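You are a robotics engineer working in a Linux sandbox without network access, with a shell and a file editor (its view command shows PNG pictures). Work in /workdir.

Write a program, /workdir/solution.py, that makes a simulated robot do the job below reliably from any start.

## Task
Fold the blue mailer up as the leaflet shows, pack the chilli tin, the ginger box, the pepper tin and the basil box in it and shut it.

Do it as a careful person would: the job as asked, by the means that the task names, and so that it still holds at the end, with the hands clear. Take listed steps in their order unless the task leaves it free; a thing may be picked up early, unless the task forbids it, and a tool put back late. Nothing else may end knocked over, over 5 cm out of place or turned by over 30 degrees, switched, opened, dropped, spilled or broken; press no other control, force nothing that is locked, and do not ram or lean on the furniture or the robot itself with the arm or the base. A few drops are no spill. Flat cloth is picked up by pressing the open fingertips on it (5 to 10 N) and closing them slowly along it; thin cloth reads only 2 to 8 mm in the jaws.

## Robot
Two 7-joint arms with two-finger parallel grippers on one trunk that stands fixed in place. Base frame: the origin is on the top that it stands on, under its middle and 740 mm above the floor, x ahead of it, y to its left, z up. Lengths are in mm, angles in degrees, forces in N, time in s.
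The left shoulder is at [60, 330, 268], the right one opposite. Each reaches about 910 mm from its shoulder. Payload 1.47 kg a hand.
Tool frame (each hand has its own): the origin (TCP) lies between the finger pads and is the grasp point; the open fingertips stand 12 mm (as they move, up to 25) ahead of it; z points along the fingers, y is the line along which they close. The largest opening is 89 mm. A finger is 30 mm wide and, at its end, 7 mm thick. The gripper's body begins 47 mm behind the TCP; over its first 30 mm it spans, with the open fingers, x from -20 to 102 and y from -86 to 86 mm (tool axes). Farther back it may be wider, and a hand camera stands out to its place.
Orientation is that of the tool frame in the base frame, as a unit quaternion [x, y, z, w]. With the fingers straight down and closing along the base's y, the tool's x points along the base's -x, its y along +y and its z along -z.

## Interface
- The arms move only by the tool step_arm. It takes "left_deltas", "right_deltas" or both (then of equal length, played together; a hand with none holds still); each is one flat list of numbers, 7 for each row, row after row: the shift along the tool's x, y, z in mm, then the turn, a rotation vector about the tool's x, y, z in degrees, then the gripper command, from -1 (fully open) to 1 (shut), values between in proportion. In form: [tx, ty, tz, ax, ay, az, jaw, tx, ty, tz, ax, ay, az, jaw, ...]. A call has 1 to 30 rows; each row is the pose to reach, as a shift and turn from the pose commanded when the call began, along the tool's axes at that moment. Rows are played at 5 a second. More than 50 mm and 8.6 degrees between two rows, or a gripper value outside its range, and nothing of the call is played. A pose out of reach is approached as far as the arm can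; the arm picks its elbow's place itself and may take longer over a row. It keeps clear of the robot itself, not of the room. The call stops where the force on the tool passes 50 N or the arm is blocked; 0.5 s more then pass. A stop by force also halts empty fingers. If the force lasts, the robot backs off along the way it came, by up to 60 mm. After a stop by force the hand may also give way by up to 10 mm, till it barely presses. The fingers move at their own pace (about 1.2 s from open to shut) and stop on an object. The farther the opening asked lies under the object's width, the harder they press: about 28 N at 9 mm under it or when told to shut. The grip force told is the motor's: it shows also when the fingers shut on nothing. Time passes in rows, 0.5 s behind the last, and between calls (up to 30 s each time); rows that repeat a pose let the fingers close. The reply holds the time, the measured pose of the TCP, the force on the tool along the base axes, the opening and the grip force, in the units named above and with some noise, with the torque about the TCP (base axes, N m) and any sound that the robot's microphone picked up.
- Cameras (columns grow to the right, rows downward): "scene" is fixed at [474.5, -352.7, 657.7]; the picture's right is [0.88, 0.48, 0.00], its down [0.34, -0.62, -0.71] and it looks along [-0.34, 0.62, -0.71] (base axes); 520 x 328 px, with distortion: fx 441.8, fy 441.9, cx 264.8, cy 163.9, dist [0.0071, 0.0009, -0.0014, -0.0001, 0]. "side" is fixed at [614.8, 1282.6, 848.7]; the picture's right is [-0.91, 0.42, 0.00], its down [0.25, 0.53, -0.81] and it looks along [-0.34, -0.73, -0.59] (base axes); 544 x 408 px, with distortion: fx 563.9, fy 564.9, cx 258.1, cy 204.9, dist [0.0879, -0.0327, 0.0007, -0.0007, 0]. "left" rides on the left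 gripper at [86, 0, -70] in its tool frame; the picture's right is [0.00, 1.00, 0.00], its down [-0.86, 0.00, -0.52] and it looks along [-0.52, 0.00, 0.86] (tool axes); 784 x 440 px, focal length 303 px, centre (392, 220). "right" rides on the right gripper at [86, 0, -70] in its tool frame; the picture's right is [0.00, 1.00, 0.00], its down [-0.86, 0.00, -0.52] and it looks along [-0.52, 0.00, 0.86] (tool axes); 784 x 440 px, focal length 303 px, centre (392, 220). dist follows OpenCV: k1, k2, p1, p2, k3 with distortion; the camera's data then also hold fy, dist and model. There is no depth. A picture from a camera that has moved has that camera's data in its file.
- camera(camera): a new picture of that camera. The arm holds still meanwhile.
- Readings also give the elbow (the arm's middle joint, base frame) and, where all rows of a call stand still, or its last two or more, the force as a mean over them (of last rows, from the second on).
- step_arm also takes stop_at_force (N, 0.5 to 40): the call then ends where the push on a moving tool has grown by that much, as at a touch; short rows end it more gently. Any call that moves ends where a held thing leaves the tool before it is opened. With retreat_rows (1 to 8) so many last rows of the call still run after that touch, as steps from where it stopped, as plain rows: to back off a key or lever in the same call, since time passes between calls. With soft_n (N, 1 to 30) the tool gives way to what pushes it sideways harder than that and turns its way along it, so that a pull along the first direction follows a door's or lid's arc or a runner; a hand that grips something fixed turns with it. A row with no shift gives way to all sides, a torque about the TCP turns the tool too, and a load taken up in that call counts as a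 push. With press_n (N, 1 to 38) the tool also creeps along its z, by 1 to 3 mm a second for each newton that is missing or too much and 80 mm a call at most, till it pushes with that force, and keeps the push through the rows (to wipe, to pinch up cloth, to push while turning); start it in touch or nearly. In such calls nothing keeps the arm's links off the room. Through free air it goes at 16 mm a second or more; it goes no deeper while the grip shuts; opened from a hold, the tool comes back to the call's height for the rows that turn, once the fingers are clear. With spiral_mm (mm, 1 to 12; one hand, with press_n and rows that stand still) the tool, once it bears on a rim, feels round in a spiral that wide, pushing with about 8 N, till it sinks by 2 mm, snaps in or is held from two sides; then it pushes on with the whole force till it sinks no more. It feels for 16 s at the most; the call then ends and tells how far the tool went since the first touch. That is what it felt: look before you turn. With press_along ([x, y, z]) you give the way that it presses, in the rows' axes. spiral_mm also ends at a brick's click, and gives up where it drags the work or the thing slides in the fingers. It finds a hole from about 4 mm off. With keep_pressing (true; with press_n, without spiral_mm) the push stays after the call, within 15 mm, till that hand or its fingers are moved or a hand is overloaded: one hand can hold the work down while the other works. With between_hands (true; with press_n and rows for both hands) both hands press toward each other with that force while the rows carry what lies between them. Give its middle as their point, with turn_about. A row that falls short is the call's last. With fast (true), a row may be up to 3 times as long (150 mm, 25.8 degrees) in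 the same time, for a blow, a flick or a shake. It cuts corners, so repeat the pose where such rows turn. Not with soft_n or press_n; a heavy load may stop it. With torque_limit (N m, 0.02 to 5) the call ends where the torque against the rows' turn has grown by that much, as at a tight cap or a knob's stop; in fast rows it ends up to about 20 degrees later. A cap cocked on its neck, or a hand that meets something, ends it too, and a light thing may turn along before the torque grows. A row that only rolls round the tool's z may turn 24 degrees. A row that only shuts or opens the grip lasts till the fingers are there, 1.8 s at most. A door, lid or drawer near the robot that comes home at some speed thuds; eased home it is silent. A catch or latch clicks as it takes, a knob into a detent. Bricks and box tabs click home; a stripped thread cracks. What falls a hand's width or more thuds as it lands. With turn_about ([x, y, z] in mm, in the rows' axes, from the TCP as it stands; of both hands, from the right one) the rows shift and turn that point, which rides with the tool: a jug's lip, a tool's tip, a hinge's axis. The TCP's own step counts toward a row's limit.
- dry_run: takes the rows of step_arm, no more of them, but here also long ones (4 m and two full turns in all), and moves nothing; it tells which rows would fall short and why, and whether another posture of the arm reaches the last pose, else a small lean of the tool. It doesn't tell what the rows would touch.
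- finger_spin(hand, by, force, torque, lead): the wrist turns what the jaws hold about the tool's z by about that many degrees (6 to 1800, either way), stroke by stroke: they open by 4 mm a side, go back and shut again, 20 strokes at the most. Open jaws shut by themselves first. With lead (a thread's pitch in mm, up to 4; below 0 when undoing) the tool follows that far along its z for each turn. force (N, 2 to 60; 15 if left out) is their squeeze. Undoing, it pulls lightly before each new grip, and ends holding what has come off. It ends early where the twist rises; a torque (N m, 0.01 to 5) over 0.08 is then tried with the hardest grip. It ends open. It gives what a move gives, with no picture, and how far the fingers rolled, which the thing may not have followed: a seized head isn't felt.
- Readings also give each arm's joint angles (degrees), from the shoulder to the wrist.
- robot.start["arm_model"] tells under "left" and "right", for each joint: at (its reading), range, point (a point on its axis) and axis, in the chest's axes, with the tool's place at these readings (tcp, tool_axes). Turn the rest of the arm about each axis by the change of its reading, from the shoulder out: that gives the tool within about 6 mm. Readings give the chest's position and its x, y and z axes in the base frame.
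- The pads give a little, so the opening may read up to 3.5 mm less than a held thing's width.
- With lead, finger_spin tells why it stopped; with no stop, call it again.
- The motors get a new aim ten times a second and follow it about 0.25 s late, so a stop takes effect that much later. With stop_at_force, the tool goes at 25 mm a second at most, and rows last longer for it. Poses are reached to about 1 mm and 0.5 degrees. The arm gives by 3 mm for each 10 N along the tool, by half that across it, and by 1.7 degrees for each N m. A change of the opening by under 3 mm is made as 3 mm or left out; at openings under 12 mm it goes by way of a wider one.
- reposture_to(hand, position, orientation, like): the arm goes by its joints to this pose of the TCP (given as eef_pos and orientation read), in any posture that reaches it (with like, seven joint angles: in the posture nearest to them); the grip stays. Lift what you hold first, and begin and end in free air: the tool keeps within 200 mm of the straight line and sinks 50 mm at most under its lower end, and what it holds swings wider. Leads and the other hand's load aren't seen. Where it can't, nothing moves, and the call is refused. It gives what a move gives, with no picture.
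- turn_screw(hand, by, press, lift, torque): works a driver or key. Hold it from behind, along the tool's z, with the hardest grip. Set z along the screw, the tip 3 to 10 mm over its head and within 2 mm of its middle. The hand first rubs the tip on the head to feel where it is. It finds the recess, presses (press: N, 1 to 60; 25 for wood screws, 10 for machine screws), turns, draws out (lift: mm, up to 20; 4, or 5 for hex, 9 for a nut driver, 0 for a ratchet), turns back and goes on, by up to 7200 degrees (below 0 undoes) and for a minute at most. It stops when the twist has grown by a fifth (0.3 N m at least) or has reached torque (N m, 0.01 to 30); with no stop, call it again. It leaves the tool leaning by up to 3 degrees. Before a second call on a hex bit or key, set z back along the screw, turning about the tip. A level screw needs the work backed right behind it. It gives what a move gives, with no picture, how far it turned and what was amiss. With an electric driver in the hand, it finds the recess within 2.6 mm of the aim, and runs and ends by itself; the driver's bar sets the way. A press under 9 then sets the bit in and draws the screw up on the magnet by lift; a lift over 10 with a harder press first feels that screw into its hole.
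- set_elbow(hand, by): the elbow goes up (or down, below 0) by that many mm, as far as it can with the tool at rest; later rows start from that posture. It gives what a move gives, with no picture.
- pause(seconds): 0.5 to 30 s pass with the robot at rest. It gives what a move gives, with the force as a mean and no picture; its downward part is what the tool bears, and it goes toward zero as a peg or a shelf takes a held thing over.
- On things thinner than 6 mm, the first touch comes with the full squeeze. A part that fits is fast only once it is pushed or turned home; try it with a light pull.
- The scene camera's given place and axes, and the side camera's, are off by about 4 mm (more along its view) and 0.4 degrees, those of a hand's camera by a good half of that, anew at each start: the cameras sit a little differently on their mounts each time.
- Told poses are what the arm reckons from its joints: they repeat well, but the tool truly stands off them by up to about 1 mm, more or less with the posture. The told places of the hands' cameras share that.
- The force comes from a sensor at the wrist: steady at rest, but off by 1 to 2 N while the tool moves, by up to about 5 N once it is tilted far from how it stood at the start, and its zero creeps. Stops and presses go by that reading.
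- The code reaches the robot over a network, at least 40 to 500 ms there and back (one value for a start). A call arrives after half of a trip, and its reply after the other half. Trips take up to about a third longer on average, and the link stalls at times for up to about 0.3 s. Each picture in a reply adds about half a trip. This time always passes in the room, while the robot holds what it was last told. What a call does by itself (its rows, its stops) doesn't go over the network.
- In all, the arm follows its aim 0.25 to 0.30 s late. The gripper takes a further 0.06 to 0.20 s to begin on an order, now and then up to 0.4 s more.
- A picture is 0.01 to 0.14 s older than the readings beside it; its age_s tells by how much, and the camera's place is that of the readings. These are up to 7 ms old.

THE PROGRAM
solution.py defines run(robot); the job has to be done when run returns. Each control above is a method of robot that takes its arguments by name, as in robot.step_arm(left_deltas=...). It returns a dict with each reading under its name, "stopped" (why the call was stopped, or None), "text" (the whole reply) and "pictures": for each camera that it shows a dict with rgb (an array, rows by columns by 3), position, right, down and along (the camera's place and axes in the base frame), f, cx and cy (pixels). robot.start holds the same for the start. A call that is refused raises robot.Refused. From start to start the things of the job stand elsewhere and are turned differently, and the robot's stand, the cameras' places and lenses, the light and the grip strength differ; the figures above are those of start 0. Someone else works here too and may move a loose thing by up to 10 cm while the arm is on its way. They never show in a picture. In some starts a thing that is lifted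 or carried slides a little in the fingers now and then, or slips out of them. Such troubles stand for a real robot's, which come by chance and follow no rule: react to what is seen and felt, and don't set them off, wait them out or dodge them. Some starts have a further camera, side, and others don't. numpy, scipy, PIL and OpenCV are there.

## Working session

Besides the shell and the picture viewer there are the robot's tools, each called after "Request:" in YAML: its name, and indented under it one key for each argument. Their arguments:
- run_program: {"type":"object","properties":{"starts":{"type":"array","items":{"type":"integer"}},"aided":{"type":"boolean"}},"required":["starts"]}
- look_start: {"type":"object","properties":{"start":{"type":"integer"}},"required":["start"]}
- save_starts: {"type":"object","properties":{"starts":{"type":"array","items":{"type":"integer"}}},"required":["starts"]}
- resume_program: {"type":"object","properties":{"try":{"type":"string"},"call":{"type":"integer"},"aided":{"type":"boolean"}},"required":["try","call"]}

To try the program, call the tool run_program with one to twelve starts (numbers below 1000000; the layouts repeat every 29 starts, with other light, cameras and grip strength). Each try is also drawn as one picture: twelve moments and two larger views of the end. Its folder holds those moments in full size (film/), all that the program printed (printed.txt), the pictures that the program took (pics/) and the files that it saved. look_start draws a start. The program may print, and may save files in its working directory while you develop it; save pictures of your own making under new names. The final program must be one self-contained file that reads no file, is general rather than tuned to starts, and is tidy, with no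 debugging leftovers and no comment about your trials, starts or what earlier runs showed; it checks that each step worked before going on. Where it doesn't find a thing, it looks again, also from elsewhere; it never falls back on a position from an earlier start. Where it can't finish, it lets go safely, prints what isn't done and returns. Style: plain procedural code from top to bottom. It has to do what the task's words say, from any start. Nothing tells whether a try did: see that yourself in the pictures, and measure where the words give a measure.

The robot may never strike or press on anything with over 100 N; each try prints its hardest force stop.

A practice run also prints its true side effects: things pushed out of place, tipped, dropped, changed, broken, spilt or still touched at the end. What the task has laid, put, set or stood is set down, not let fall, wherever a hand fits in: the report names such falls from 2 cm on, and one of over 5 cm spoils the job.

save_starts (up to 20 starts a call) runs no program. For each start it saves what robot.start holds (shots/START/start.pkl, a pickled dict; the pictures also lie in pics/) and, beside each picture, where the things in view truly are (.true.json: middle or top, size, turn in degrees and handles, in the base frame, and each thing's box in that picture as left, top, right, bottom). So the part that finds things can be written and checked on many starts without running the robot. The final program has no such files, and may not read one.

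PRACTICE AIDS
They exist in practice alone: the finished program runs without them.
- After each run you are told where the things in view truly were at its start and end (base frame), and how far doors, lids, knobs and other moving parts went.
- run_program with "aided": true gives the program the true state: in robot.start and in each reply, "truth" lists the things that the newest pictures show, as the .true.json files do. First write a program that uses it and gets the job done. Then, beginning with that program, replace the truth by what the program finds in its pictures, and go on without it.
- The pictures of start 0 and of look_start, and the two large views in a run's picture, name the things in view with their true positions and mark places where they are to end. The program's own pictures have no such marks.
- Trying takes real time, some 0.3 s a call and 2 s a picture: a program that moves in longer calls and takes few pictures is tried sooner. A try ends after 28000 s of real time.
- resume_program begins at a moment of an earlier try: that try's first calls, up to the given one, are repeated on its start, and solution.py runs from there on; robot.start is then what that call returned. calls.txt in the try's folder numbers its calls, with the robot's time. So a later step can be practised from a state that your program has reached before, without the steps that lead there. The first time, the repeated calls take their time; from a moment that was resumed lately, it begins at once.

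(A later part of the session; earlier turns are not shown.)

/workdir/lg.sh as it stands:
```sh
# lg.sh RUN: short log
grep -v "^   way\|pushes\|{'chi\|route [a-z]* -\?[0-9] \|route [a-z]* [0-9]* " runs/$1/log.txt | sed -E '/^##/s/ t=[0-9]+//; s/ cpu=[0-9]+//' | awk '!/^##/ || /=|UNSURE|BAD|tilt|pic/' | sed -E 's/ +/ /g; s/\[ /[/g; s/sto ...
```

```bash
cd /workdir && ls && wc -l dev/*.py && cat build.py final.py tr.sh
```

```text
__pycache__
b.sh
bad.py
build.py
c4.py
c5.py
dev
dev_bak1
dev_bak2
dev_bak3
dev_bak4
dev_bak5
dq.sh
ed.py
ev.py
final.py
hs.py
l.sh
lg.sh
m.py
maps
mv.sh
pics
pk.py
pv.py
runs
shots
solution.py
start0
sv.py
t2.py
tab.py
tr.py
tr.sh
xr.sh
xt.sh
     6 dev/c1.py
     8 dev/c2.py
    11 dev/c3.py
    91 dev/chk.py
   312 dev/core.py
    81 dev/dbg.py
    74 dev/dbg_old.py
    31 dev/dry.py
    19 dev/e1.py
    26 dev/e2.py
    15 dev/e3.py
    32 dev/e4.py
    52 dev/e5.py
    43 dev/e6.py
    60 dev/e7.py
    48 dev/e8.py
    30 dev/e9.py
    12 dev/end.py
    11 dev/g.py
    60 dev/h.py
    15 dev/k0.py
    10 dev/k1.py
     8 dev/k2.py
   121 dev/lib0.py
    40 dev/m1.py
    21 dev/m10.py
    16 dev/m11.py
    10 dev/m2.py
    44 dev/m3.py
     9 dev/m4.py
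    48 dev/m5.py
    20 dev/m6.py
     4 dev/m7.py
     4 dev/m8.py
     6 dev/m9.py
    15 dev/mapview.py
    28 dev/mock.py
   399 dev/ops.py
   227 dev/ops_old.py
   321 dev/ops_v2.py
   170 dev/plan.py
    74 dev/room.py
   476 dev/steps.py
   211 dev/strokes.py
    12 dev/top.py
   231 dev/vis.py
    24 dev/viz.py
    12 dev/x1.py
     8 dev/x2.py
     5 dev/x3.py
  3611 total
"""build.py [help] [stop=K] [from=RUN:CALL] [exp=FILE]: writes the development solution.py"""
import sys,pickle,zlib,base64,glob
PARTS='core vis room strokes plan ops steps'.split()
def write(path,helped=False,stop=99,state='',exp=None):
    open(path,'w').write(''.join(open(f'/workdir/dev/{p}.py').read() for p in PARTS)+f'\nHELP, STOP, STATE = {helped}, {stop}, {state!r}\n'+open('/workdir/dev/dbg.py').read()+(open(exp).read() if exp else ''))
if __name__=='__main__':
    a=dict((x.split('=')+[1])[:2] for x in sys.argv[1:]); state=''
    if 'from' in a:
        r,n=a['from'].split(':'); n=int(n); D=pickle.load(open(f'runs/{r}/dbg.pkl','rb')); m,step,att,st,k=[x for x in D['notes'] if x[0]<=n][-1]
        if m!=n:
            e=[e for e in D['sees'] if e['n']==n][0]; st=dict(e['S'],place=e['got'][0],angles=e['got'][1])
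        state=base64.b64encode(zlib.compress(pickle.dumps((n,k,dict(st,**D['map']))))).decode(); print('resume at',step,k)
    write('solution.py','help' in a,int(a.get('stop',99)),state,a.get('exp'))
"""writes the final solution.py"""
import py_compile
text=''.join(open(f'/workdir/dev/{p}.py').read() for p in 'core vis room strokes plan ops steps end'.split())
open('/workdir/solution.py','w').write(''.join(l for l in text.splitlines(True) if '# DEV' not in l))
py_compile.compile('/workdir/solution.py',doraise=True)
# tr.sh RUN [first call] [lines]: trouble lines of runs
for d in runs/$1*; do r=$(basename $d); echo "=== $r"; sh lg.sh $r 400 | awk -v n=${2:-0} '/^==/&&$2>=n{on=1} on' | grep -v "^PEEK\|^ plan\|^ pick\|^ in fin\|click'\|^ ahead\|^ route\|: STOP" | awk '/^==/{last=$0; next} /^##/ && !/UNSURE|BAD|tilt/{next} {if(last){print last; last=""} print}' | sed -E 's/; the commanded.*//; s/oF [^]]*\]//; s/the force on the tool passed its limit/LIMIT/; s/the arm was //; s/ op 0.0 g[0-9]+//; s/reach>travel>go/GO/; s/ hand\):/)/; s/ on something outside//' | awk '{k=$3 $4 ($0~/blocked/)} !(k==p && /blocked/){print} {p=k}' | cut -c1-160 | head -${3:-24}; done
```

```bash
cd /workdir && cat dev/core.py dev/room.py
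```

```text
"""Fold the blue mailer, pack the four spices in it and shut it."""
import heapq

import cv2
import numpy as np
from scipy.ndimage import distance_transform_edt
from scipy.spatial.transform import Rotation

HANDS = ('left', 'right')
OTHER = {'left': 'right', 'right': 'left'}
UP = np.array([0.0, 0.0, 1.0])
OPEN = 88.8
S = {}


class Failed(Exception):
    """A step that could not be done."""


def require(condition, trouble):
    if not condition:
        raise Failed(trouble)


# ---------------------------------------------------------------- geometry

def unit(v):
    v = np.asarray(v, float)
    return v / np.maximum(np.linalg.norm(v, axis=-1, keepdims=True), 1e-9)


def sin(degrees):
    return np.sin(np.radians(degrees))


def cos(degrees):
    return np.cos(np.radians(degrees))


def heading(v):
    return np.degrees(np.arctan2(v[..., 1], v[..., 0]))


def wrap(degrees):
    return (degrees + 180) % 360 - 180


def turn(axis, degrees):
    return cv2.Rodrigues(unit(axis) * np.radians(degrees))[0]


def steps(first, last, most):
    return np.linspace(first, last, int(np.ceil(abs(last - first) / most)) + 1)


def to_world(place, points):
    """Points in the mailer's frame, given its place (x, y, yaw), in the base frame."""
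    return np.asarray(points, float) @ turn(UP, place[2]).T + [place[0], place[1], 0]


def to_mailer(place, points):
    return (np.asarray(points, float) - [place[0], place[1], 0]) @ turn(UP, place[2])


def points_at(places, points):
    """Points of the mailer's frame in the base frame, for each of many places."""
    c, s = cos(places[:, 2:3]), sin(places[:, 2:3])
    return np.dstack([places[:, :1] + c * points[:, 0] - s * points[:, 1], places[:, 1:2] + s * points[:, 0] + c * points[:, 1],
                      0 * c + points[:, 2]])


def placed(place, pose):
    return to_world(place, pose[0]), turn(UP, place[2]) @ pose[1], pose[2]


def tip_length(jaw):
    """How far the fingertips stand ahead of the TCP."""
    return np.interp(jaw, [0, 10, 20, 35, 50, 65, 78, OPEN], [25.0, 25.8, 26.2, 25.3, 23.8, 21.1, 16.9, 13.1])


def fingers(tip, camera, jaw=0.0, lean=(0, 0)):
    """The pose (TCP, axes, opening) with the fingertips at tip, pointing down.

    camera is the heading of the hand's camera; lean tilts the wrist by that many degrees along x and y.
    """
    axes = turn([-lean[1], lean[0], 0], np.hypot(*lean)) @ turn(UP, camera) @ np.diag([1.0, -1.0, -1.0])
    return np.asarray(tip, float) - tip_length(jaw) * axes[:, 2], axes, jaw


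def touching(point, toward, camera, lean=(0, 0)):
    """The pose whose shut fingers reach point with the side that faces toward."""
    tcp, axes, jaw = fingers(point, camera, 0.0, lean)
    return tcp - axes @ (np.round(toward @ axes) * [15, 7, 0]), axes, jaw


def shifted(pose, by, jaw=None):
    return pose[0] + by, pose[1], pose[2] if jaw is None else jaw


def distance(pose, other):
    """How far two poses are apart, a degree counting as about three quarters of a millimetre."""
    return np.linalg.norm(pose[0] - other[0]) + 30 * np.linalg.norm(pose[1] - other[1])


def at_height(pose, z):
    return shifted(pose, UP * (z - pose[0][2]))


# ---------------------------------------------------------------- the blank
# The mailer's frame: origin in the middle of its floor, u to its right, v toward the lid.
# Each panel: its parent, a point of its crease, the way it extends, and its outline when flat.

PANELS = {
    'floor': (None, (0, 0), (0, 1), [(-103.2, -61.5), (103.2, -61.5), (103.2, 61.5), (-103.2, 61.5)]),
    'front': ('floor', (0, -61.5), (0, -1), [(-100, -61.5), (-100, -124), (-10.5, -124), (-7.4, -116.6), (0, -113.5),
                                             (7.4, -116.6), (10.5, -124), (100, -124), (100, -61.5)]),
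    'back': ('floor', (0, 61.5), (0, 1), [(100, 61.5), (100, 124.4), (-100, 124.4), (-100, 61.5)]),
    'lid': ('back', (0, 124.4), (0, 1), [(92, 124.4), (92, 244), (-92, 244), (-92, 124.4)]),
    'flap': ('lid', (0, 244), (0, 1), [(87, 244), (87, 282), (81, 295), (68, 300.5), (-68, 300.5), (-81, 295),
                                       (-87, 282), (-87, 244)]),
}
SIDES = {1: 'right', -1: 'left'}
EAR = [(100, 65), (153, 65), (156.5, 68), (156.5, 106.5), (132, 120), (100, 122)]
WING = [(92, 128), (100, 128), (110, 134), (124, 147), (136, 163), (145.5, 177), (145.5, 218), (92, 237)]
for _s, _side in SIDES.items():
    for _name, _parent, _outline in (
            ('front ear', 'front', [(u, -v) for u, v in EAR[::-1]]),
            ('back ear', 'back', EAR),
            ('wing', 'lid', WING),
            ('outer', 'floor', [(103.2, -62.5), (166.4, -62.5), (166.4, 62.5), (103.2, 62.5)]),
            ('top', _side + ' outer', [(166.4, -59), (173.1, -59), (173.1, 59), (166.4, 59)]),
            ('inner', _side + ' top', [(173.1, -58.5), (234, -55.5), (234, 55.5), (173.1, 58.5)])):
        PANELS[_side + ' ' + _name] = (_parent, (_s * _outline[0][0], 0), (_s, 0), [(_s * u, v) for u, v in _outline][::_s])


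def grid_on(outline):
    """Points some 25 mm apart that cover a flat panel."""
    low, high = np.min(outline, 0), np.max(outline, 0)
    return np.array([(u, v, 1.5) for u in steps(low[0], high[0], 25) for v in steps(low[1], high[1], 25)
                     if cv2.pointPolygonTest(np.float32(outline), (u, v), True) > -8])


GRIDS = {name: grid_on(panel[3]) for name, panel in PANELS.items()}


def panel_frames(angles):
    """For each panel the turn and shift that carry its flat points to their folded places."""
    frames = {None: (np.eye(3), np.zeros(3))}
    for name, (parent, crease, way, _) in PANELS.items():
        fold = turn([way[1], -way[0], 0], angles.get(name, 0.0))
        pivot = np.array([crease[0], crease[1], 1.5])
        axes, shift = frames[parent]
        frames[name] = axes @ fold, shift + axes @ (pivot - fold @ pivot)
    return frames


def on_panel(angles, name, u, v, z=1.5):
    axes, shift = panel_frames(angles)[name]
    return axes @ [u, v, z] + shift


# ---------------------------------------------------------------- the arms

UPPER_ARM, FOREARM, FOREARM_KINK, WRIST_BEHIND, WRIST_ASIDE = 297.7, 351.2, 12.75, 246.7, 76.0
# Balls (x, y, z, radius) that cover the hand, in its tool frame, and the stand's pole, in the base frame.
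HAND_BALLS = np.array([[0, 7, 8, 17], [0, -7, 8, 17], [0, 30, -42, 23], [0, -30, -42, 23], [2, 21, -72, 34],
                       [2, -21, -72, 34], [0, 15, -115, 39], [0, -15, -115, 39], [-38, 0, -100, 26], [94, 0, -80, 25],
                       [60, 0, -108, 18], [0, 0, -165, 50], [0, 0, -215, 48], [0, 0, -255, 50]], float)
JAW_SHARE = np.r_[0.5, -0.5, 0.4, -0.4, np.zeros(10)]
POLE_BALLS = np.array([[0, 0, 20, 55], [35, 0, 90, 45], [-30, 0, 100, 55], [-90, 0, 90, 45], [-40, 0, 190, 40],
                       [-55, 0, 260, 40], [-70, 0, 330, 40], [-85, 0, 400, 40], [-100, 0, 470, 40], [-115, 0, 540, 40]], float)


def posture(hand, tcp, axes):
    """Elbow, wrist, joint angles and spare reach for tool poses (arrays), with the elbow straight up."""
    shoulder, z = S['shoulder'][hand], axes[..., 2]
    aside = unit((shoulder - tcp + WRIST_BEHIND * z) * [1, 1, 0])
    for _ in range(8):
        wrist = tcp - WRIST_BEHIND * z + WRIST_ASIDE * aside
        line = wrist - shoulder
        span, out = np.linalg.norm(line, axis=-1), unit(line * [1, 1, 0])
        d = np.clip(span, 60, UPPER_ARM + FOREARM - 0.1)
        slope = np.degrees(np.arcsin(line[..., 2] / span))
        rise = slope + np.degrees(np.arccos((d * d + UPPER_ARM ** 2 - FOREARM ** 2) / (2 * d * UPPER_ARM)))
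        dip = slope - np.degrees(np.arccos((d * d + FOREARM ** 2 - UPPER_ARM ** 2) / (2 * d * FOREARM))) - FOREARM_KINK
        forearm = out * cos(dip)[..., None] + UP * sin(dip)[..., None]
        toward = forearm + 0.5 * out
        aside = unit(0.4 * aside + unit(z * np.sum(toward * z, -1, keepdims=True) - toward))
    elbow = shoulder + UPPER_ARM * (out * cos(rise)[..., None] + UP * sin(rise)[..., None])
    plane, pitch_axis = np.cross(UP, out), np.cross(z, aside)
    twist = np.degrees(np.arctan2(np.sum(np.cross(plane, pitch_axis) * forearm, -1), np.sum(plane * pitch_axis, -1)))
    roll = np.degrees(np.arctan2(np.sum(aside * axes[..., 1], -1), -np.sum(aside * axes[..., 0], -1)))
    pitch = np.degrees(np.arctan2(-np.sum(forearm * aside, -1), np.sum(forearm * z, -1)))
    way = -1 if hand == 'left' else 1
    joints = np.stack([way * heading(out), 79.85 - rise, 0 * rise, 10.15 + rise - dip, way * twist,
                       pitch, way * roll], -1)
    return elbow, wrist, joints, UPPER_ARM + FOREARM - span


def gap(balls, others):
    """The least distance between two sets of balls."""
    a, b = balls[..., :, None, :], others[..., None, :, :]
    return (np.sqrt(sum((a[..., k] - b[..., k]) ** 2 for k in range(3))) - a[..., 3] - b[..., 3]).min((-1, -2))


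def stacked(poses):
    return tuple(np.array([pose[k] for pose in poses], float) for k in range(3))


def arm_room(hand, tcp, axes, jaw):
    """For poses (arrays) in the base frame: balls that cover hand and arm, the room (mm) left to the arm, and its roll."""
    elbow, wrist, joints, reach = posture(hand, tcp, axes)
    local = HAND_BALLS[:, :3] + np.multiply.outer(jaw, JAW_SHARE)[..., None] * [0, 1, 0]
    bulge = 50 * unit(np.cross(UP, wrist - elbow))
    links = [wrist + (elbow - wrist) * part for part in (0, 0.22, 0.45, 0.7)] + [elbow + bulge, elbow - bulge, (elbow + S['shoulder'][hand]) / 2]
    centres = np.concatenate([local @ axes.swapaxes(-1, -2) + tcp[..., None, :], np.stack(links, -2)], -2)
    balls = np.float32(np.concatenate([centres, 0 * centres[..., :1] + np.r_[HAND_BALLS[:, 3], [68] * 4, [72] * 3][:, None]], -1))
    j1, j2, _, j4, j5, j6, j7 = np.moveaxis(joints, -1, 0)
    room = np.min([reach - 15, 160 - abs(j1), 3 * (j2 + 38), 3 * (174 - j4), 135 - abs(j5), 2 * (j6 + 8), 2 * (150 - j6), 175 - abs(j7),
                   gap(balls[..., :-5, :], S['stand'][hand]), (mapped('clear', balls) - balls[..., 3])[..., :-1].min(-1),
                   over_table(tcp)], 0)
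    return balls, room, j7


# ---------------------------------------------------------------- moving

def begin(robot):
    S.clear()
    S.update(robot=robot, reply=robot.start, aim={}, hold=dict.fromkeys(HANDS), angles=dict.fromkeys(PANELS, 0.0), shoulder={},
             spices={}, waiting=None, clicks=0, ample=AMPLE, clear=np.full((1, 1, 1), 999.0), table=np.full((1, 1, 1), 999.0),
             mounts={name: np.zeros(6) for name in robot.start['pictures']}, casts=dict.fromkeys(robot.start['pictures'], 0.0))
    for hand in HANDS:
        S['shoulder'][hand] = np.add(robot.start['chest position'], robot.start['arm_model'][hand]['point'][0])
        S['aim'][hand] = measured(hand)
    S['first radius'] = {hand: polar(hand, S['aim'][hand])[0] for hand in HANDS}
    S['stand'] = {hand: np.vstack([POLE_BALLS] + [[p[0], p[1], z, 105 if own == OTHER.get(hand) and z > 200 else 68]
                                                  for own, p in S['shoulder'].items() for z in (20, 80, 140, 210, 280)])
                  for hand in HANDS + (None,)}


def measured(hand):
    reply = S['reply']
    return (np.array(reply[hand + '_eef_pos'], float), Rotation.from_quat(reply[hand + '_orientation']).as_matrix(),
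            reply[hand + '_opening'])


def force(hand):
    return np.array(S['reply'][hand + '_contact_force'], float)


def resync(hand):
    """In free air, take the measured pose for the commanded one where the two have come apart."""
    (tcp, axes, jaw), (true_tcp, true_axes, _) = S['aim'][hand], measured(hand)
    if np.linalg.norm(true_tcp - tcp) > 1.4:
        tcp = true_tcp
    if np.degrees(Rotation.from_matrix(axes.T @ true_axes).magnitude()) > 0.7:
        axes = true_axes
    S['aim'][hand] = tcp, axes, jaw


def between(a, b, mm, degrees):
    """Poses from a (left out) to b in even steps."""
    spin = Rotation.from_matrix(a[1].T @ b[1]).as_rotvec()
    count = max(1, int(np.ceil(max(np.linalg.norm(b[0] - a[0]) / mm, np.degrees(np.linalg.norm(spin)) / degrees))))
    return [(a[0] + (b[0] - a[0]) * k / count, a[1] @ cv2.Rodrigues(spin * k / count)[0], b[2]) for k in range(1, count + 1)]


def move(hand, poses, mm=45, degrees=8, patience=8, **options):
    """Move a hand through poses of the base frame. Returns why it was stopped, or None."""
    path = []
    for pose in poses:
        path += between(path[-1] if path else S['aim'][hand], pose, mm, degrees)
    while path:
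        played, path = [S['aim'][hand]] + path[:30], path[30:]
        tcp, axes, _ = played[0]
        rows = [np.r_[axes.T @ (p - tcp), np.degrees(Rotation.from_matrix(axes.T @ r).as_rotvec()), np.clip(1 - 2 * jaw / OPEN, -1, 1)]
                for p, r, jaw in played[1:]]
        S['reply'] = S['robot'].step_arm(**{hand + '_deltas': np.ravel(rows).tolist()}, **options)
        stopped, S['aim'][hand] = S['reply']['stopped'], played[-1]
        S['clicks'] += S['reply']['text'].count('click')
        if stopped:
            line = [(row, pose) for row in range(1, len(played)) for pose in between(played[row - 1], played[row], 0.3, 0.5)]
            row, nearest = min(line, key=lambda entry: distance(entry[1], measured(hand)))
            S['aim'][hand] = nearest if "row's line" in stopped else measured(hand)[:2] + nearest[2:]
            if 'held thing' in stopped and patience > 0 and not S['hold'][hand]:
                return move(hand, played[row:] + path, mm, degrees, patience - 1, **options)
            if 'blocked' in stopped and patience > 0 and np.linalg.norm(force(hand)) < 8:
                return move(hand, played[row:] + path, mm / 2, degrees / 2, patience - 4, **options)
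            return stopped
    return None


def polar(hand, pose):
    """A pose as radius, bearing and height about the shoulder, lean, and roll from straight outward."""
    line, axes = pose[0] - S['shoulder'][hand], pose[1]
    lean = unit(np.cross(-UP, axes[:, 2])) * np.arccos(np.clip(-axes[2, 2], -1, 1))
    roll = wrap(heading(cv2.Rodrigues(-lean)[0] @ axes[:, 0]) - heading(line))
    return np.array([np.hypot(line[0], line[1]), heading(line), line[2], lean[0], lean[1], roll])


def from_polar(hand, q, jaw):
    axes = cv2.Rodrigues(np.array([q[3], q[4], 0.0]))[0] @ turn(UP, q[1] + q[5]) @ np.diag([1.0, -1.0, -1.0])
    return S['shoulder'][hand] + turn(UP, q[1]) @ [q[0], 0, q[2]], axes, jaw


def arc(hand, start, end, mm):
    """Poses round the shoulder from start to end, which keep the wrist within its roll range."""
    a, b = polar(hand, start), polar(hand, end)
    change = abs(b - a)
    length = np.linalg.norm([change[0], np.radians(change[1]) * max(a[0], b[0]), change[2]])
    count = int(max(length / mm, (abs(b[1] + b[5] - a[1] - a[5]) + np.degrees(change[3] + change[4])) / 18)) + 1
    return [from_polar(hand, a + (b - a) * k / count, end[2]) for k in range(1, count + 1)]


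# ---------------------------------------------------------------- the table and what stands on it

CELL, CORNER = 10.0, np.array([-400.0, -1000.0, 0.0])
CELLS = np.dstack(np.mgrid[0:140, 0:200, 0:1][..., 0]) * CELL + CORNER
LEVELS = np.arange(0, 400, CELL)


def smoothness(view):
    """How far a picture looks like smooth wood (1) or rough floor (-1)."""
    light = np.log(view['rgb'].sum(-1))
    grain = np.sqrt(cv2.blur((cv2.GaussianBlur(light, (0, 0), 1) - cv2.GaussianBlur(light, (0, 0), 3)) ** 2, (9, 9)).clip(0))
    return np.clip((0.021 - grain) / 0.006, -1, 1)


def set_casts(views):
    """Take each camera's colour cast from the table round the mailer."""
    near = np.linalg.norm(CELLS - to_world(S['place'], [0, 90, 0]), axis=-1) < 450
    for name in S['casts']:
        tones = np.hstack([sample(cv2.blur(view['tone'], (5, 5)), project(view, CELLS))[
            near & (sample(smoothness(view), project(view, CELLS)) > 0) & ~behind_robot(view, CELLS)] for view in views if view['name'] == name])
        if np.sum(tones < WARM) > 200:
            S['casts'][name] = np.clip(np.percentile(tones[tones < WARM], 25) - WOOD, -0.2, 0.2)


def table_depth(wood):
    """How far each cell lies inside the rectangle that holds most wood and least floor."""
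    best = -np.inf, None
    for yaw in range(90):
        along = (CELLS @ turn(UP, yaw))[..., :2] / CELL
        bins, low, high = np.round(along).astype(int) + 150, np.array([0, 0]), np.array([299, 299])
        for k in (0, 1, 0, 1):
            within = (bins[..., 1 - k] >= low[1 - k]) & (bins[..., 1 - k] <= high[1 - k])
            sums = np.cumsum(np.bincount(bins[..., k][within], wood[within] - 0.02, 300))
            high[k] = np.argmax(sums - np.minimum.accumulate(sums))
            low[k] = np.argmin(sums[:high[k] + 1])
        if sums[high[1]] - sums[low[1]] > best[0]:
            best = sums[high[1]] - sums[low[1]], CELL * np.minimum(along + 149.5 - low, high - 149.5 - along).min(-1)
    return best[1]


def map_room(views):
    """Map the table top, and the distance to whatever hides table and floor in all the hands' pictures."""
    free, wood = np.zeros(LEVELS.shape + CELLS.shape[:2], bool), np.zeros(CELLS.shape[:2])
    for view in views:
        rgb = cv2.blur(view['rgb'], (3, 3))
        tone, green = np.log(rgb[..., 2] / rgb[..., 0]), np.log(rgb[..., 1] / rgb[..., 0])
        bare = np.float32((tone - S['casts'][view['name']] < WOOD + 0.16) & (abs(green - 0.42 * tone) < 0.13))
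        bare = cv2.morphologyEx(bare, cv2.MORPH_OPEN, np.ones((9, 9)))
        free |= [sample(bare, project(view, CELLS + z * UP)) > 0.5 for z in LEVELS]
        smooth = sample(cv2.erode(bare, np.ones((7, 7))) * smoothness(view), project(view, CELLS))
        wood += np.nan_to_num(smooth) * (500 / np.linalg.norm(CELLS - view['eye'], axis=-1)) ** 2
    flat = np.clip(np.round(to_mailer(S['place'], CELLS)).astype(int) + 320, 0, 639)
    blank = cv2.dilate(np.uint8(PANEL_AT[flat[..., 1], flat[..., 0]] >= 0), np.ones((3, 3))) > 0
    S['table'] = table_depth(np.where(blank, 1, np.clip(wood, -1, 1)))[..., None]
    heights = CELL * np.cumprod(~free & ~blank, 0).sum(0)
    for foot in (S['shoulder']['left'], S['shoulder']['right'], POLE_BALLS[0]):
        heights[np.linalg.norm(CELLS[..., :2] - foot[:2], axis=-1) < 100] = 0
    heights = cv2.morphologyEx(cv2.morphologyEx(heights, cv2.MORPH_CLOSE, np.ones((5, 5))), cv2.MORPH_OPEN, np.ones((5, 5)))
    heights[(heights > LEVELS[-2]) & (S['table'][..., 0] < 0)] = 999  # What is tall beyond the table is taken for a wall.
    S['clear'] = CELL * (distance_transform_edt(heights[..., None] <= np.arange(0, 600, CELL)) - 1)
    S['wood'], S['heights'] = wood, heights  # DEV


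def mapped(name, points):
    """At points of the base frame: the distance to the nearest thing ('clear') or to the table's edge ('table')."""
    cells = np.clip(np.round((points[..., :3] - CORNER) / CELL).astype(int), 0, np.array(S[name].shape) - 1)
    return S[name][cells[..., 0], cells[..., 1], cells[..., 2]]


def over_table(tcp):
    """How far from the table's edge fingertips stand, if they are low enough to need the table under them."""
    return mapped('table', tcp) + 30 * np.maximum(tcp[..., 2] - 33, 0)
```

```bash
cd /workdir && cat dev/steps.py dev/end.py
```

```text
# ---------------------------------------------------------------- the steps of the job
# Each takes the number of its attempt, and raises Failed unless it has seen or felt that it worked.

def lookouts(hand, attempt):
    """Poses high over the table from which a hand's camera looks all round, the nearest first.

    The hand draws back only a little from where it first stood, since the room behind its elbow is not known yet.
    """
    way, bearing = np.sign(polar(hand, S['aim'][hand])[5] + 0.01), (28 - 20 * (attempt % 2)) * (-1 if hand == 'left' else 1)
    radius = np.clip(S['first radius'][hand] - 120, 270, 400)
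    return [from_polar(hand, [radius, bearing, 335 - S['shoulder'][hand][2], 0, 0, way * roll], 0.0) for roll in (135, 45, -45, -135)]


def look_round(attempt):
    """Pictures all round from both hands, and from the fixed cameras."""
    views = []
    for hand in HANDS:
        set_jaw(hand, 0.0)
        rise(hand, 335)
    for hand in sorted(HANDS, key=lambda hand: -gap(arm_balls(hand, arc(hand, S['aim'][hand], lookouts(hand, attempt)[0], 60)),
                                                    arm_balls(OTHER[hand], [S['aim'][OTHER[hand]]]))):
        if not swing(hand, lookouts(hand, attempt)[0]):
            hurry(hand, arc(hand, S['aim'][hand], lookouts(hand, attempt)[0], 60))
    for hand in HANDS:
        for k, pose in enumerate(lookouts(hand, attempt)):
            if k and not swing(hand, pose):
                hurry(hand, arc(hand, S['aim'][hand], pose, 60))
            dwell(0.5)
            views += pictures([hand])
    return views + pictures(['scene', 'side'])


def survey(attempt):
    """Find the blank, the table and the spices, and how the cameras sit on their mounts."""
    views = pictures(S['mounts']) + look_round(attempt)
    S['place'] = fit(views, search(views, (300, 0, 0), (400, 600, 180)), S['angles'], {})[0]
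    shown, matched = agreement(views, S['place'], S['angles'])
    require(matched > max(200, shown / 3), 'the blank is not in sight')
    set_casts(views)
    S['place'] = fit(views, S['place'], S['angles'], {}, (8, 6, 4, 3, 3), list(S['mounts']))[0]
    map_room([view for view in views if view['name'] in HANDS])
    spots = table_spots(np.zeros(3), 1000)
    for name in SPICES:
        place, clarity = find_spice(views, name, spots[mapped('clear', spots) < 5, :2], 26)
        if clarity > CLEARLY:
            S['spices'][name] = place
    keep_survey(views)  # DEV


def raise_front(attempt):
    """Fold the front wall so far over that it springs back to nearly upright."""
    task = front_lift()
    hand, hold, (k,) = prepare(task, back_crease(front_grips()) if S['angles']['back'] < 12 else back_fold())
    stroke = task[0][0][k]
    let_go(*HANDS)
    press_down(OTHER[hand], hold, 23)
    if S['angles']['front'] < 12:
        lift_edge(hand, stroke[0], np.array([0, -1, 0]), (16, 14, 18)[attempt % 3], 38)
        see({'front': 18})
        require(S['angles']['front'] > 7, 'the front wall has stayed flat')
    first = int(max(S['angles']['front'] - 30, 0) // 6)
    reach(hand, shifted(stroke[first], [0, -8, 0]))
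    follow(hand, stroke[first + 1:], 10, 8)
    dwell(2)
    follow(hand, stroke[:7:-2] + [shifted(stroke[7], [0, -8, 35])], 25, 8)
    let_go(*HANDS)
    see({'front': 79})
    require(S['angles']['front'] > 62, 'the front wall has not stayed up')


def crease_back(attempt):
    """Break in the back wall's crease by tilting the floor up against it."""
    hand, hold, (k,) = prepare(back_crease(front_grips()), front_lift(), back_fold())
    pinch_front(hand, front_grips()[k])
    stroke = back_crease([aimed(hand)])[0][0][0]
    press_down(OTHER[hand], hold, 20)
    follow(hand, stroke, 15)
    dwell(2)
    follow(hand, stroke[:-7:-1], 20)
    let_go(OTHER[hand])
    S['angles']['back'] = 31
    if not watch(OTHER[hand], arm_balls(hand, [placed(S['place'], pose) for pose in stroke])):
        rise(OTHER[hand], 125)
    follow(hand, stroke[-7::-1], 20)
    S['front at rest'] -= 16
    see({'back': 31})
    require(S['angles']['back'] > 20, 'the back wall has stayed flat')


def raise_back(attempt):
    hand, hold, (k,) = prepare(back_fold())
    stroke = back_fold(147 + 3 * min(attempt, 2))[0][0][k]
    let_go(*HANDS)
    press_down(OTHER[hand], hold, 22)
    reach(hand, shifted(stroke[0], [0, 25, 0]))
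    follow(hand, stroke, 25)
    dwell(4)
    follow(hand, stroke[::-2][:8], 49)
    see({'back': 76})
    let_go(*HANDS)
    require(S['angles']['back'] > 65, 'the back wall has not stayed up')


def fold_ears(attempt, s, next_task):
    hand, hold, choice = prepare(ear_fold(s), next_task)
    go_ahead(hand, ear_strokes(s, 1)[0][0], hold)
    pinch_front(OTHER[hand], hold)
    for k, end, name in zip(choice, (1, -1), (SIDES[s] + ' back ear', SIDES[s] + ' front ear')):
        if S['angles'][name] < 72:
            fold_over(hand, ear_strokes(s, end, 156 + 3 * min(attempt, 2))[k], 3)
            rise(hand, 125)
            see({name: 84})
            require(S['angles'][name] >= 72, 'the %s has not stayed in' % name)


def raise_strip(attempt, s, next_task):
    """Break in the three creases of a side wall."""
    hand, hold, (k,) = prepare(strip_lift(s), next_task)
    stroke = strip_strokes(s)[k]
    go_ahead(hand, shifted(stroke[0], [s * 20, 0, 0]), hold)
    pinch_front(OTHER[hand], hold)
    outer, top, inner = (SIDES[s] + part for part in (' outer', ' top', ' inner'))
    if on_panel(S['angles'], inner, s * 234, 0)[2] < 14:
        lift_edge(hand, stroke[0], np.array([s, 0, 0]), (10, 12, 9)[attempt % 3], 46)
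    reach(hand, shifted(stroke[0], [s * 8, 0, 0]))
    follow(hand, stroke[1:], 15, 8)
    dwell(2)
    follow(hand, [shifted(stroke[-4], 25 * UP), shifted(stroke[-8], [s * 25, 0, 10])], 35)
    rise(hand, 170)
    see({outer: 42, top: 30, inner: 11})
    require(on_panel(S['angles'], inner, s * 234, 0)[2] > 92, 'the %s wall has not stayed up' % SIDES[s])


def seat_tabs(hand, s, jaw):
    """With the fingers lightly shut on a rolled wall, the palm presses on its rim till the tabs click."""
    follow(hand, [straddling(s, 99.5 - jaw / 2, 99.5 + jaw / 2, z) for z in (21, 21, 21, 14)], 3)
    for newtons, opening in ((24, jaw), (33, jaw), (37, jaw), (37, jaw), (35, 13)):
        if S['clicks'] < 2:
            lean_on(hand, newtons, opening)
    follow(hand, [straddling(s, 93, 106, 21)], 5)


def roll_in(hand, s):
    """Roll a side wall in over the ears, squeeze it flat and press its tabs into their slots."""
    outer, top, inner = (SIDES[s] + part for part in (' outer', ' top', ' inner'))
    (stroke,) = roll_strokes(s)
    if S['angles'][top] + S['angles'][inner] > 68:
        stroke[:7] = catch_stroke(s, S['angles'][outer])
    reach(hand, stroke[0])
    follow(hand, stroke[:4], 20)
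    follow(hand, stroke[4:7], 6)
    if S['hold'][OTHER[hand]] == 'press':
        bear_down(OTHER[hand], 5)
    S['clicks'] = 0
    S['angles'].update({outer: 55, top: 55, inner: 55})
    follow(hand, stroke[7:] + stroke[-1:] * 2, 6)
    for jaw in (6, 4, 7):
        # The tabs scrape over the floor; where they stick, rocking the grip outward eases them on.
        for rock in (0, 10, 10, 12, 12, 12):
            if S['clicks'] < 2 and measured(hand)[2] > 11.5:
                middle = max(105.5 - measured(hand)[2] / 2, 98)
                follow(hand, [straddling(s, middle, middle, 21, angle) for angle in (rock, rock, 0, 0)])
        if S['clicks'] < 2 and 7 < measured(hand)[2] < 13:
            if S['hold'][OTHER[hand]] == 'press' or jaw != 6:
                let_go(OTHER[hand])
            peek('flat', [hand])  # DEV
            seat_tabs(hand, s, jaw)
    follow(hand, [straddling(s, 80, 120, z) for z in (21, 21, 100)], 25)
    rise(hand, 170)
    if not S['clicks']:
        see({outer: 90, top: 80, inner: 100})
        require(S['angles'][outer] > 82 and S['angles'][top] + S['angles'][inner] > 160, 'the %s wall has sprung back' % SIDES[s])
    S['angles'].update({SIDES[s] + part: 90 for part in (' outer', ' top', ' inner', ' back ear', ' front ear')}, front=89, back=89)
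    S['front at rest'] = 89


def brace(hand, s, grip, hold):
    """Set the front and back walls upright, for the other hand to keep them so by their ears on the far side."""
    pinch_front(hand, grip)
    stroke = min(brace_strokes(-s, S['angles']['back']), key=lambda stroke: distance(stroke[-1], hold))
    reach(OTHER[hand], stroke[0])
    see()
    follow(OTHER[hand], stroke, 3, 3)
    for newtons in (10, 16):
        bear_down(OTHER[hand], newtons)
    see({'back': 90})
    require(S['angles']['back'] > 84, 'the back wall has not come upright')
    let_go(hand)
    see({'front': 88})
    require(S['angles']['front'] > 80, 'the front wall has not stayed upright')


def roll_first_wall(attempt, s):
    task = first_wall(s)
    hand, hold, (k, _) = prepare(task)
    if S['angles'][SIDES[s] + ' outer'] < 80:
        brace(hand, s, task[0][0][k][0], hold)
    roll_in(hand, s)
    let_go(*HANDS)
    see({'front': 89, 'back': 89})
    require(min(S['angles']['front'], S['angles']['back']) > 81, 'the %s wall does not hold' % SIDES[s])


def roll_second_wall(attempt, s):
    hand, hold, _ = prepare(second_wall(s))
    go_ahead(hand, roll_strokes(s)[0][0], hold)
    pinch_front(OTHER[hand], hold)
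    roll_in(hand, s)
    see({SIDES[s] + ' outer': 90})
    require(S['angles'][SIDES[s] + ' outer'] > 82, 'the %s wall does not hold' % SIDES[s])


def table_spots(middle, radius, apart=7):
    spots = middle * [1, 1, 0] + np.mgrid[-radius:radius:apart, -radius:radius:apart, 0:1].reshape(3, -1).T
    return spots[mapped('table', spots) > -10]


def spice_grips(name, grips):
    """Some grips, as they lie on a spice where it was last seen, either way round."""
    place = S['spices'][name]
    bottom = 4 * (mapped('clear', place[:3] * [1, 1, 0]) < 0)
    return [shifted(placed(place[:3] + half * UP, grip), bottom * UP) for half in (0, 180) for grip in grips]


def opened(grip, lift=0):
    return shifted(grip, lift * UP, min(grip[2] + 20, OPEN))


def pick_room(hand, grip):
    balls, room, _ = arm_room(hand, *stacked([opened(grip, 60), opened(grip)]))
    return min(room[0], gap(balls[1, :-5], S['stand'][hand]), gap(balls.reshape(-1, 4), mailer_balls()) + 20, 20)


def pick_rooms(name, grips):
    return {hand: max(pick_room(hand, grip) for grip in spice_grips(name, grips)) for hand in HANDS}


def pick(hand, name, grips, roll):
    """Take a spice by one of some grips, with the wrist near a given roll if it can. Returns that grip."""
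    for _ in range(3):
        k = np.argmax([pick_room(hand, grip) - abs(polar(hand, grip)[5] - roll) / 20 - distance(S['aim'][hand], grip) / 100
                       for grip in spice_grips(name, grips)])
        grip = spice_grips(name, grips)[k]
        if distance(S['aim'][hand], opened(grip, 45)) < 15:
            break
        require(pick_room(hand, grip) > -20, 'the %s is out of reach' % name)
        travel(hand, opened(grip, 45))
        set_jaw(hand, OPEN)
        place, clarity = find_spice(pictures([hand]), name, table_spots(grip[0], 130)[:, :2], S['spices'].pop(name)[3])
        audit_spice(name, place, clarity)  # DEV
        require(clarity > CLEARLY, 'the %s is not where it was' % name)
        S['spices'][name] = place
    resync(hand)
    move(hand, [opened(grip, 25)] * 3)
    require(not move(hand, [opened(grip)], 6, stop_at_force=6), 'the fingers met the ' + name)
    move(hand, [shifted(grip, 0, grip[2] - 14)] * 3)
    S['hold'][hand], S['rest'] = 'spice', grip
    del S['spices'][name]
    hurry(hand, between(S['aim'][hand], shifted(S['aim'][hand], 30 * UP), 10, 8))
    require(abs(measured(hand)[2] - grip[2]) < 5, 'the %s is not in the fingers' % name)
    return grips[k % len(grips)]


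def slide_in_fingers(hand, name):
    """How far a held spice has slid toward the mailer's back."""
    length = SPICES[name][0]
    require(abs(measured(hand)[2] - length) < 5, 'the %s has left the fingers' % name)
    tcp, axes, _ = spice_grip(length)
    top = measured(hand)[0] + measured(hand)[1] @ axes.T @ (23 * UP - tcp)
    place, clarity = find_spice(pictures([hand]), name, table_spots(top, 21)[:, :2], top[2])
    print('   in fingers', (place[[0, 1, 3]] - top) @ turn(UP, S['place'][2]), round(clarity, 2))  # DEV
    slide = (place[[0, 1, 3]] - top) @ turn(UP, S['place'][2])[:, 1]
    return slide if clarity > CLEARLY and 3.5 < abs(slide) < 20 else 0.0


def in_mailer(place):
    return (abs(to_mailer(S['place'], place[:3])[:2]) < (85, 50)).all()


def pack(attempt, name):
    length = SPICES[name][0]
    if name not in S['spices']:
        let_go(*HANDS)
        place, clarity = find_spice(look_round(attempt), name, table_spots(np.zeros(3), 1000)[:, :2], 24)
        audit_spice(name, place, clarity)  # DEV
        require(clarity > CLEARLY, 'the %s is not in sight' % name)
        if in_mailer(place):
            return
        S['spices'][name] = place
    if max(pick_rooms(name, [spice_grip(length)]).values()) < -6:
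        let_go(*HANDS)
        bring_out(name)
    rooms = pick_rooms(name, [spice_grip(length)])
    print('   pick rooms', *map(round, rooms.values()))  # DEV
    hand = prepare(packing(), wing_fold(1), wing_fold(-1), closing(), workers=[hand for hand in HANDS if rooms[hand] > max(rooms.values()) - 5])[0]
    let_go(*HANDS)
    grip = shifted(slot(*SLOTS[name], length), 0, length - 14)
    pick(hand, name, [spice_grip(length)], polar(hand, placed(S['place'], grip))[5])
    reach(hand, shifted(grip, [0, -20 - grip[0][1], 80]))
    grip = shifted(grip, [0, -slide_in_fingers(hand, name), 0])
    for shift in (0, -6, 6, -12, 12):
        follow(hand, [shifted(aimed(hand), 4 * UP), at_height(shifted(grip, [0, shift, 0]), aimed(hand)[0][2] + 4)], 20)
        follow(hand, [shifted(grip, [0, shift, -1])], 5, stop_at_force=5)
        if aimed(hand)[0][2] < grip[0][2] + 15:
            break
    require(aimed(hand)[0][2] < grip[0][2] + 32, 'the %s does not go into the mailer' % name)
    S['hold'][hand] = None
    follow(hand, [shifted(aimed(hand), 0, length + 4)] * 2)
    follow(hand, [shifted(aimed(hand), 16 * UP)])
    if SLOTS[name][0] > 0:
        stroke = nudge(SLOTS[name][1])
        follow(hand, [shifted(stroke[-1], 16 * UP)])
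        set_jaw(hand, 0.0)
        follow(hand, [shifted(stroke[0], 16 * UP)] * 2 + stroke, 25)
    rise(hand, 150)
    place, clarity = find_spice(pictures([hand]), name, table_spots(to_world(S['place'], np.zeros(3)), 100)[:, :2], 25)
    audit_spice(name, place, clarity)  # DEV
    require(clarity > CLEARLY and in_mailer(place), 'the %s does not lie in the mailer' % name)


def fold_wing(attempt, s):
    name = SIDES[s] + ' wing'
    hand, hold, (k,) = prepare(wing_fold(s), *[wing_fold(-s)] * int(S['angles'][SIDES[-s] + ' wing'] < 45), closing())
    stroke = wing_strokes(s, 152 + 3 * min(attempt, 2))[k]
    let_go(hand)
    go_ahead(hand, stroke[0], hold)
    pinch_flap(OTHER[hand], hold)
    fold_over(hand, stroke, 3)
    see({name: 81})
    require(S['angles'][name] > 72, 'the %s has not stayed in' % name)


def hold_rim():
    """Pin the mailer down by a side wall for the work on its lid. Returns the other hand and the numbers of its strokes."""
    if 'press' not in S['hold'].values():
        hand, hold, choice = prepare(closing())
        let_go(*HANDS)
        press_down(OTHER[hand], hold, 20)
        see()
        S['closing'] = hand, choice
    return S['closing']


def tip_flap(attempt):
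    hand, (k, _, _) = hold_rim()
    pinch_flap(hand, closing()[0][0][k][0])
    grip = aimed(hand)
    follow(hand, [tipped(grip, angle) for angle in steps(0, 50, 6)], 20, 6.5)
    dwell(1.5)
    follow(hand, [tipped(grip, angle) for angle in steps(50, 26, 7)], 20, 8)
    let_go(hand)
    see({'flap': 24})
    require(S['angles']['flap'] > 14, 'the flap has stayed straight')


def fold_flap(attempt):
    hand, (_, k, _) = hold_rim()
    stroke = flap_strokes(S['angles'], 126 + 4 * min(attempt, 2))[k]
    reach(hand, shifted(stroke[0], 20 * UP))
    follow(hand, stroke)
    dwell(1.5)
    follow(hand, stroke[:4:-1] + [shifted(stroke[4], 30 * UP)], 12)
    see({'lid': 0, 'flap': 69})
    require(S['angles']['flap'] > 55, 'the flap has not stayed down')


def shut_lid(attempt):
    hand, (_, _, k) = hold_rim()
    stroke = shut_strokes(S['angles'])[k]
    camera = heading(stroke[0][1][:, 0])
    if S['angles']['lid'] < 72:
        reach(hand, shifted(stroke[0], 20 * UP))
        follow(hand, stroke)
        rise(hand, 150)
        S['angles'].update({'left wing': 89, 'right wing': 89})
        see({'lid': 84, 'flap': 95})
        require(S['angles']['lid'] >= 72, 'the flap has not gone in')
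    reach(hand, fingers([0, -42, 110], camera))
    follow(hand, [fingers([0, -42, 58], camera)], 5, stop_at_force=9)
    dwell(3)
    rise(hand, 150)
    let_go(*HANDS)
    for hand in HANDS:
        watch(hand, mailer_balls())
    S['angles']['flap'] = 90
    see({'lid': 90})
    require(S['angles']['back'] + S['angles']['lid'] > 176, 'the lid has not stayed shut')


def set_down(hand):
    """Put a held spice down at its resting place or, failing that, on what lies below."""
    if measured(hand)[2] > S['aim'][hand][2] + 6:
        try:
            travel(hand, shifted(S['rest'], 35 * UP, S['aim'][hand][2]))
        except (Failed, S['robot'].Refused) as trouble:
            print('set down: %s' % trouble)
        move(hand, [at_height(S['aim'][hand], S['rest'][0][2] - 4)], 5, stop_at_force=5)
        S['hold'][hand] = None
        set_jaw(hand, opened(measured(hand))[2])
    S['hold'][hand] = None


def bring_out(name):
    """Move a spice that cannot be taken by its ends where it lies to a free spot where it can."""
    rooms, start = pick_rooms(name, side_grips()), S['spices'][name]
    hand = max(HANDS, key=rooms.get)
    grip = pick(hand, name, side_grips(), 0)
    spots = table_spots(start[:3], 360, 20)
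    free = np.min([mapped('clear', spots) - 50, mapped('table', spots) - 40, gap(np.c_[spots, 0 * spots[:, 0]][:, None], mailer_balls()) - 90], 0)
    ks = np.repeat(np.argsort(-free)[:200], 18)
    places = spots[ks] + np.outer(np.arange(len(ks)) * 20, UP)
    ends = [opened(placed(half * UP, spice_grip(SPICES[name][0])), 30) for half in (0, 180)]
    _, room, roll = arm_room(hand, *poses_at(places, [opened(grip, 30)] + ends))
    room = np.min([free[ks], room[:, 0], room[:, 1:].max(1)], 0).clip(None, 20)
    way = np.linalg.norm(places[:, :2] - start[:2], axis=1) + abs(roll[:, 0] - S['reply'][hand + '_joint angles'][6])
    place = places[np.argmax(room - way / 30)]
    print('   bring out', *map(round, rooms.values()), start, place, room.max())  # DEV
    S['rest'] = placed(place, grip)
    set_down(hand)
    S['spices'][name] = np.r_[place, 22]
    rise(hand, 90)


def recover():
    """After a mishap: let go, the holding hand last, and take the hands clear to where they see the mailer."""
    S['waiting'] = None
    for hand in sorted(HANDS, key=lambda hand: bool(S['hold'][hand])):
        if S['hold'][hand] == 'spice':
            set_down(hand)
        elif S['hold'][hand]:
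            let_go(hand)
        elif 1.2 < measured(hand)[2] < 50:
            set_jaw(hand, 60.0)
        rise(hand, 170)
    for hand in HANDS if 'place' in S else ():
        watch(hand, mailer_balls())


def do(step, *details):
    """Do a step, in a few attempts if need be."""
    S['ample'] = AMPLE
    for attempt in range(4):
        try:
            if attempt:
                recover()
            note(step.__name__, attempt, details)  # DEV
            if attempt and step is not survey:
                see({name: angle for name, angle in S['angles'].items() if name != 'floor'})
            return step(attempt, *details)
        except (Failed, S['robot'].Refused) as trouble:
            print('%s: %s' % (step.__name__.replace('_', ' '), trouble))
    raise Failed(step.__name__.replace('_', ' '))


def main():
    do(survey)
    do(raise_front)
    do(crease_back)
    do(raise_front)
    do(raise_back)
    s = S.setdefault('first side', max(SIDES, key=lambda s: best_way(S['place'], ear_fold(s), HANDS)[0]))
    do(fold_ears, s, strip_lift(s))
    do(raise_strip, s, ear_fold(-s))
    do(fold_ears, -s, first_wall(s))
    do(roll_first_wall, s)
    do(raise_strip, -s, second_wall(-s))
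    do(roll_second_wall, -s)
    for name in SPICES:
        do(pack, name)
    for s in SIDES:
        do(fold_wing, s)
    do(tip_flap)
    do(fold_flap)
    do(shut_lid)


def run(robot):
    begin(robot)
    try:
        main()
    except Failed as step:
        print('Not done: the step "%s" and those after it.' % step)
        try:
            recover()
        except (Failed, robot.Refused) as trouble:
            print('Not done: taking the hands clear (%s).' % trouble)
```

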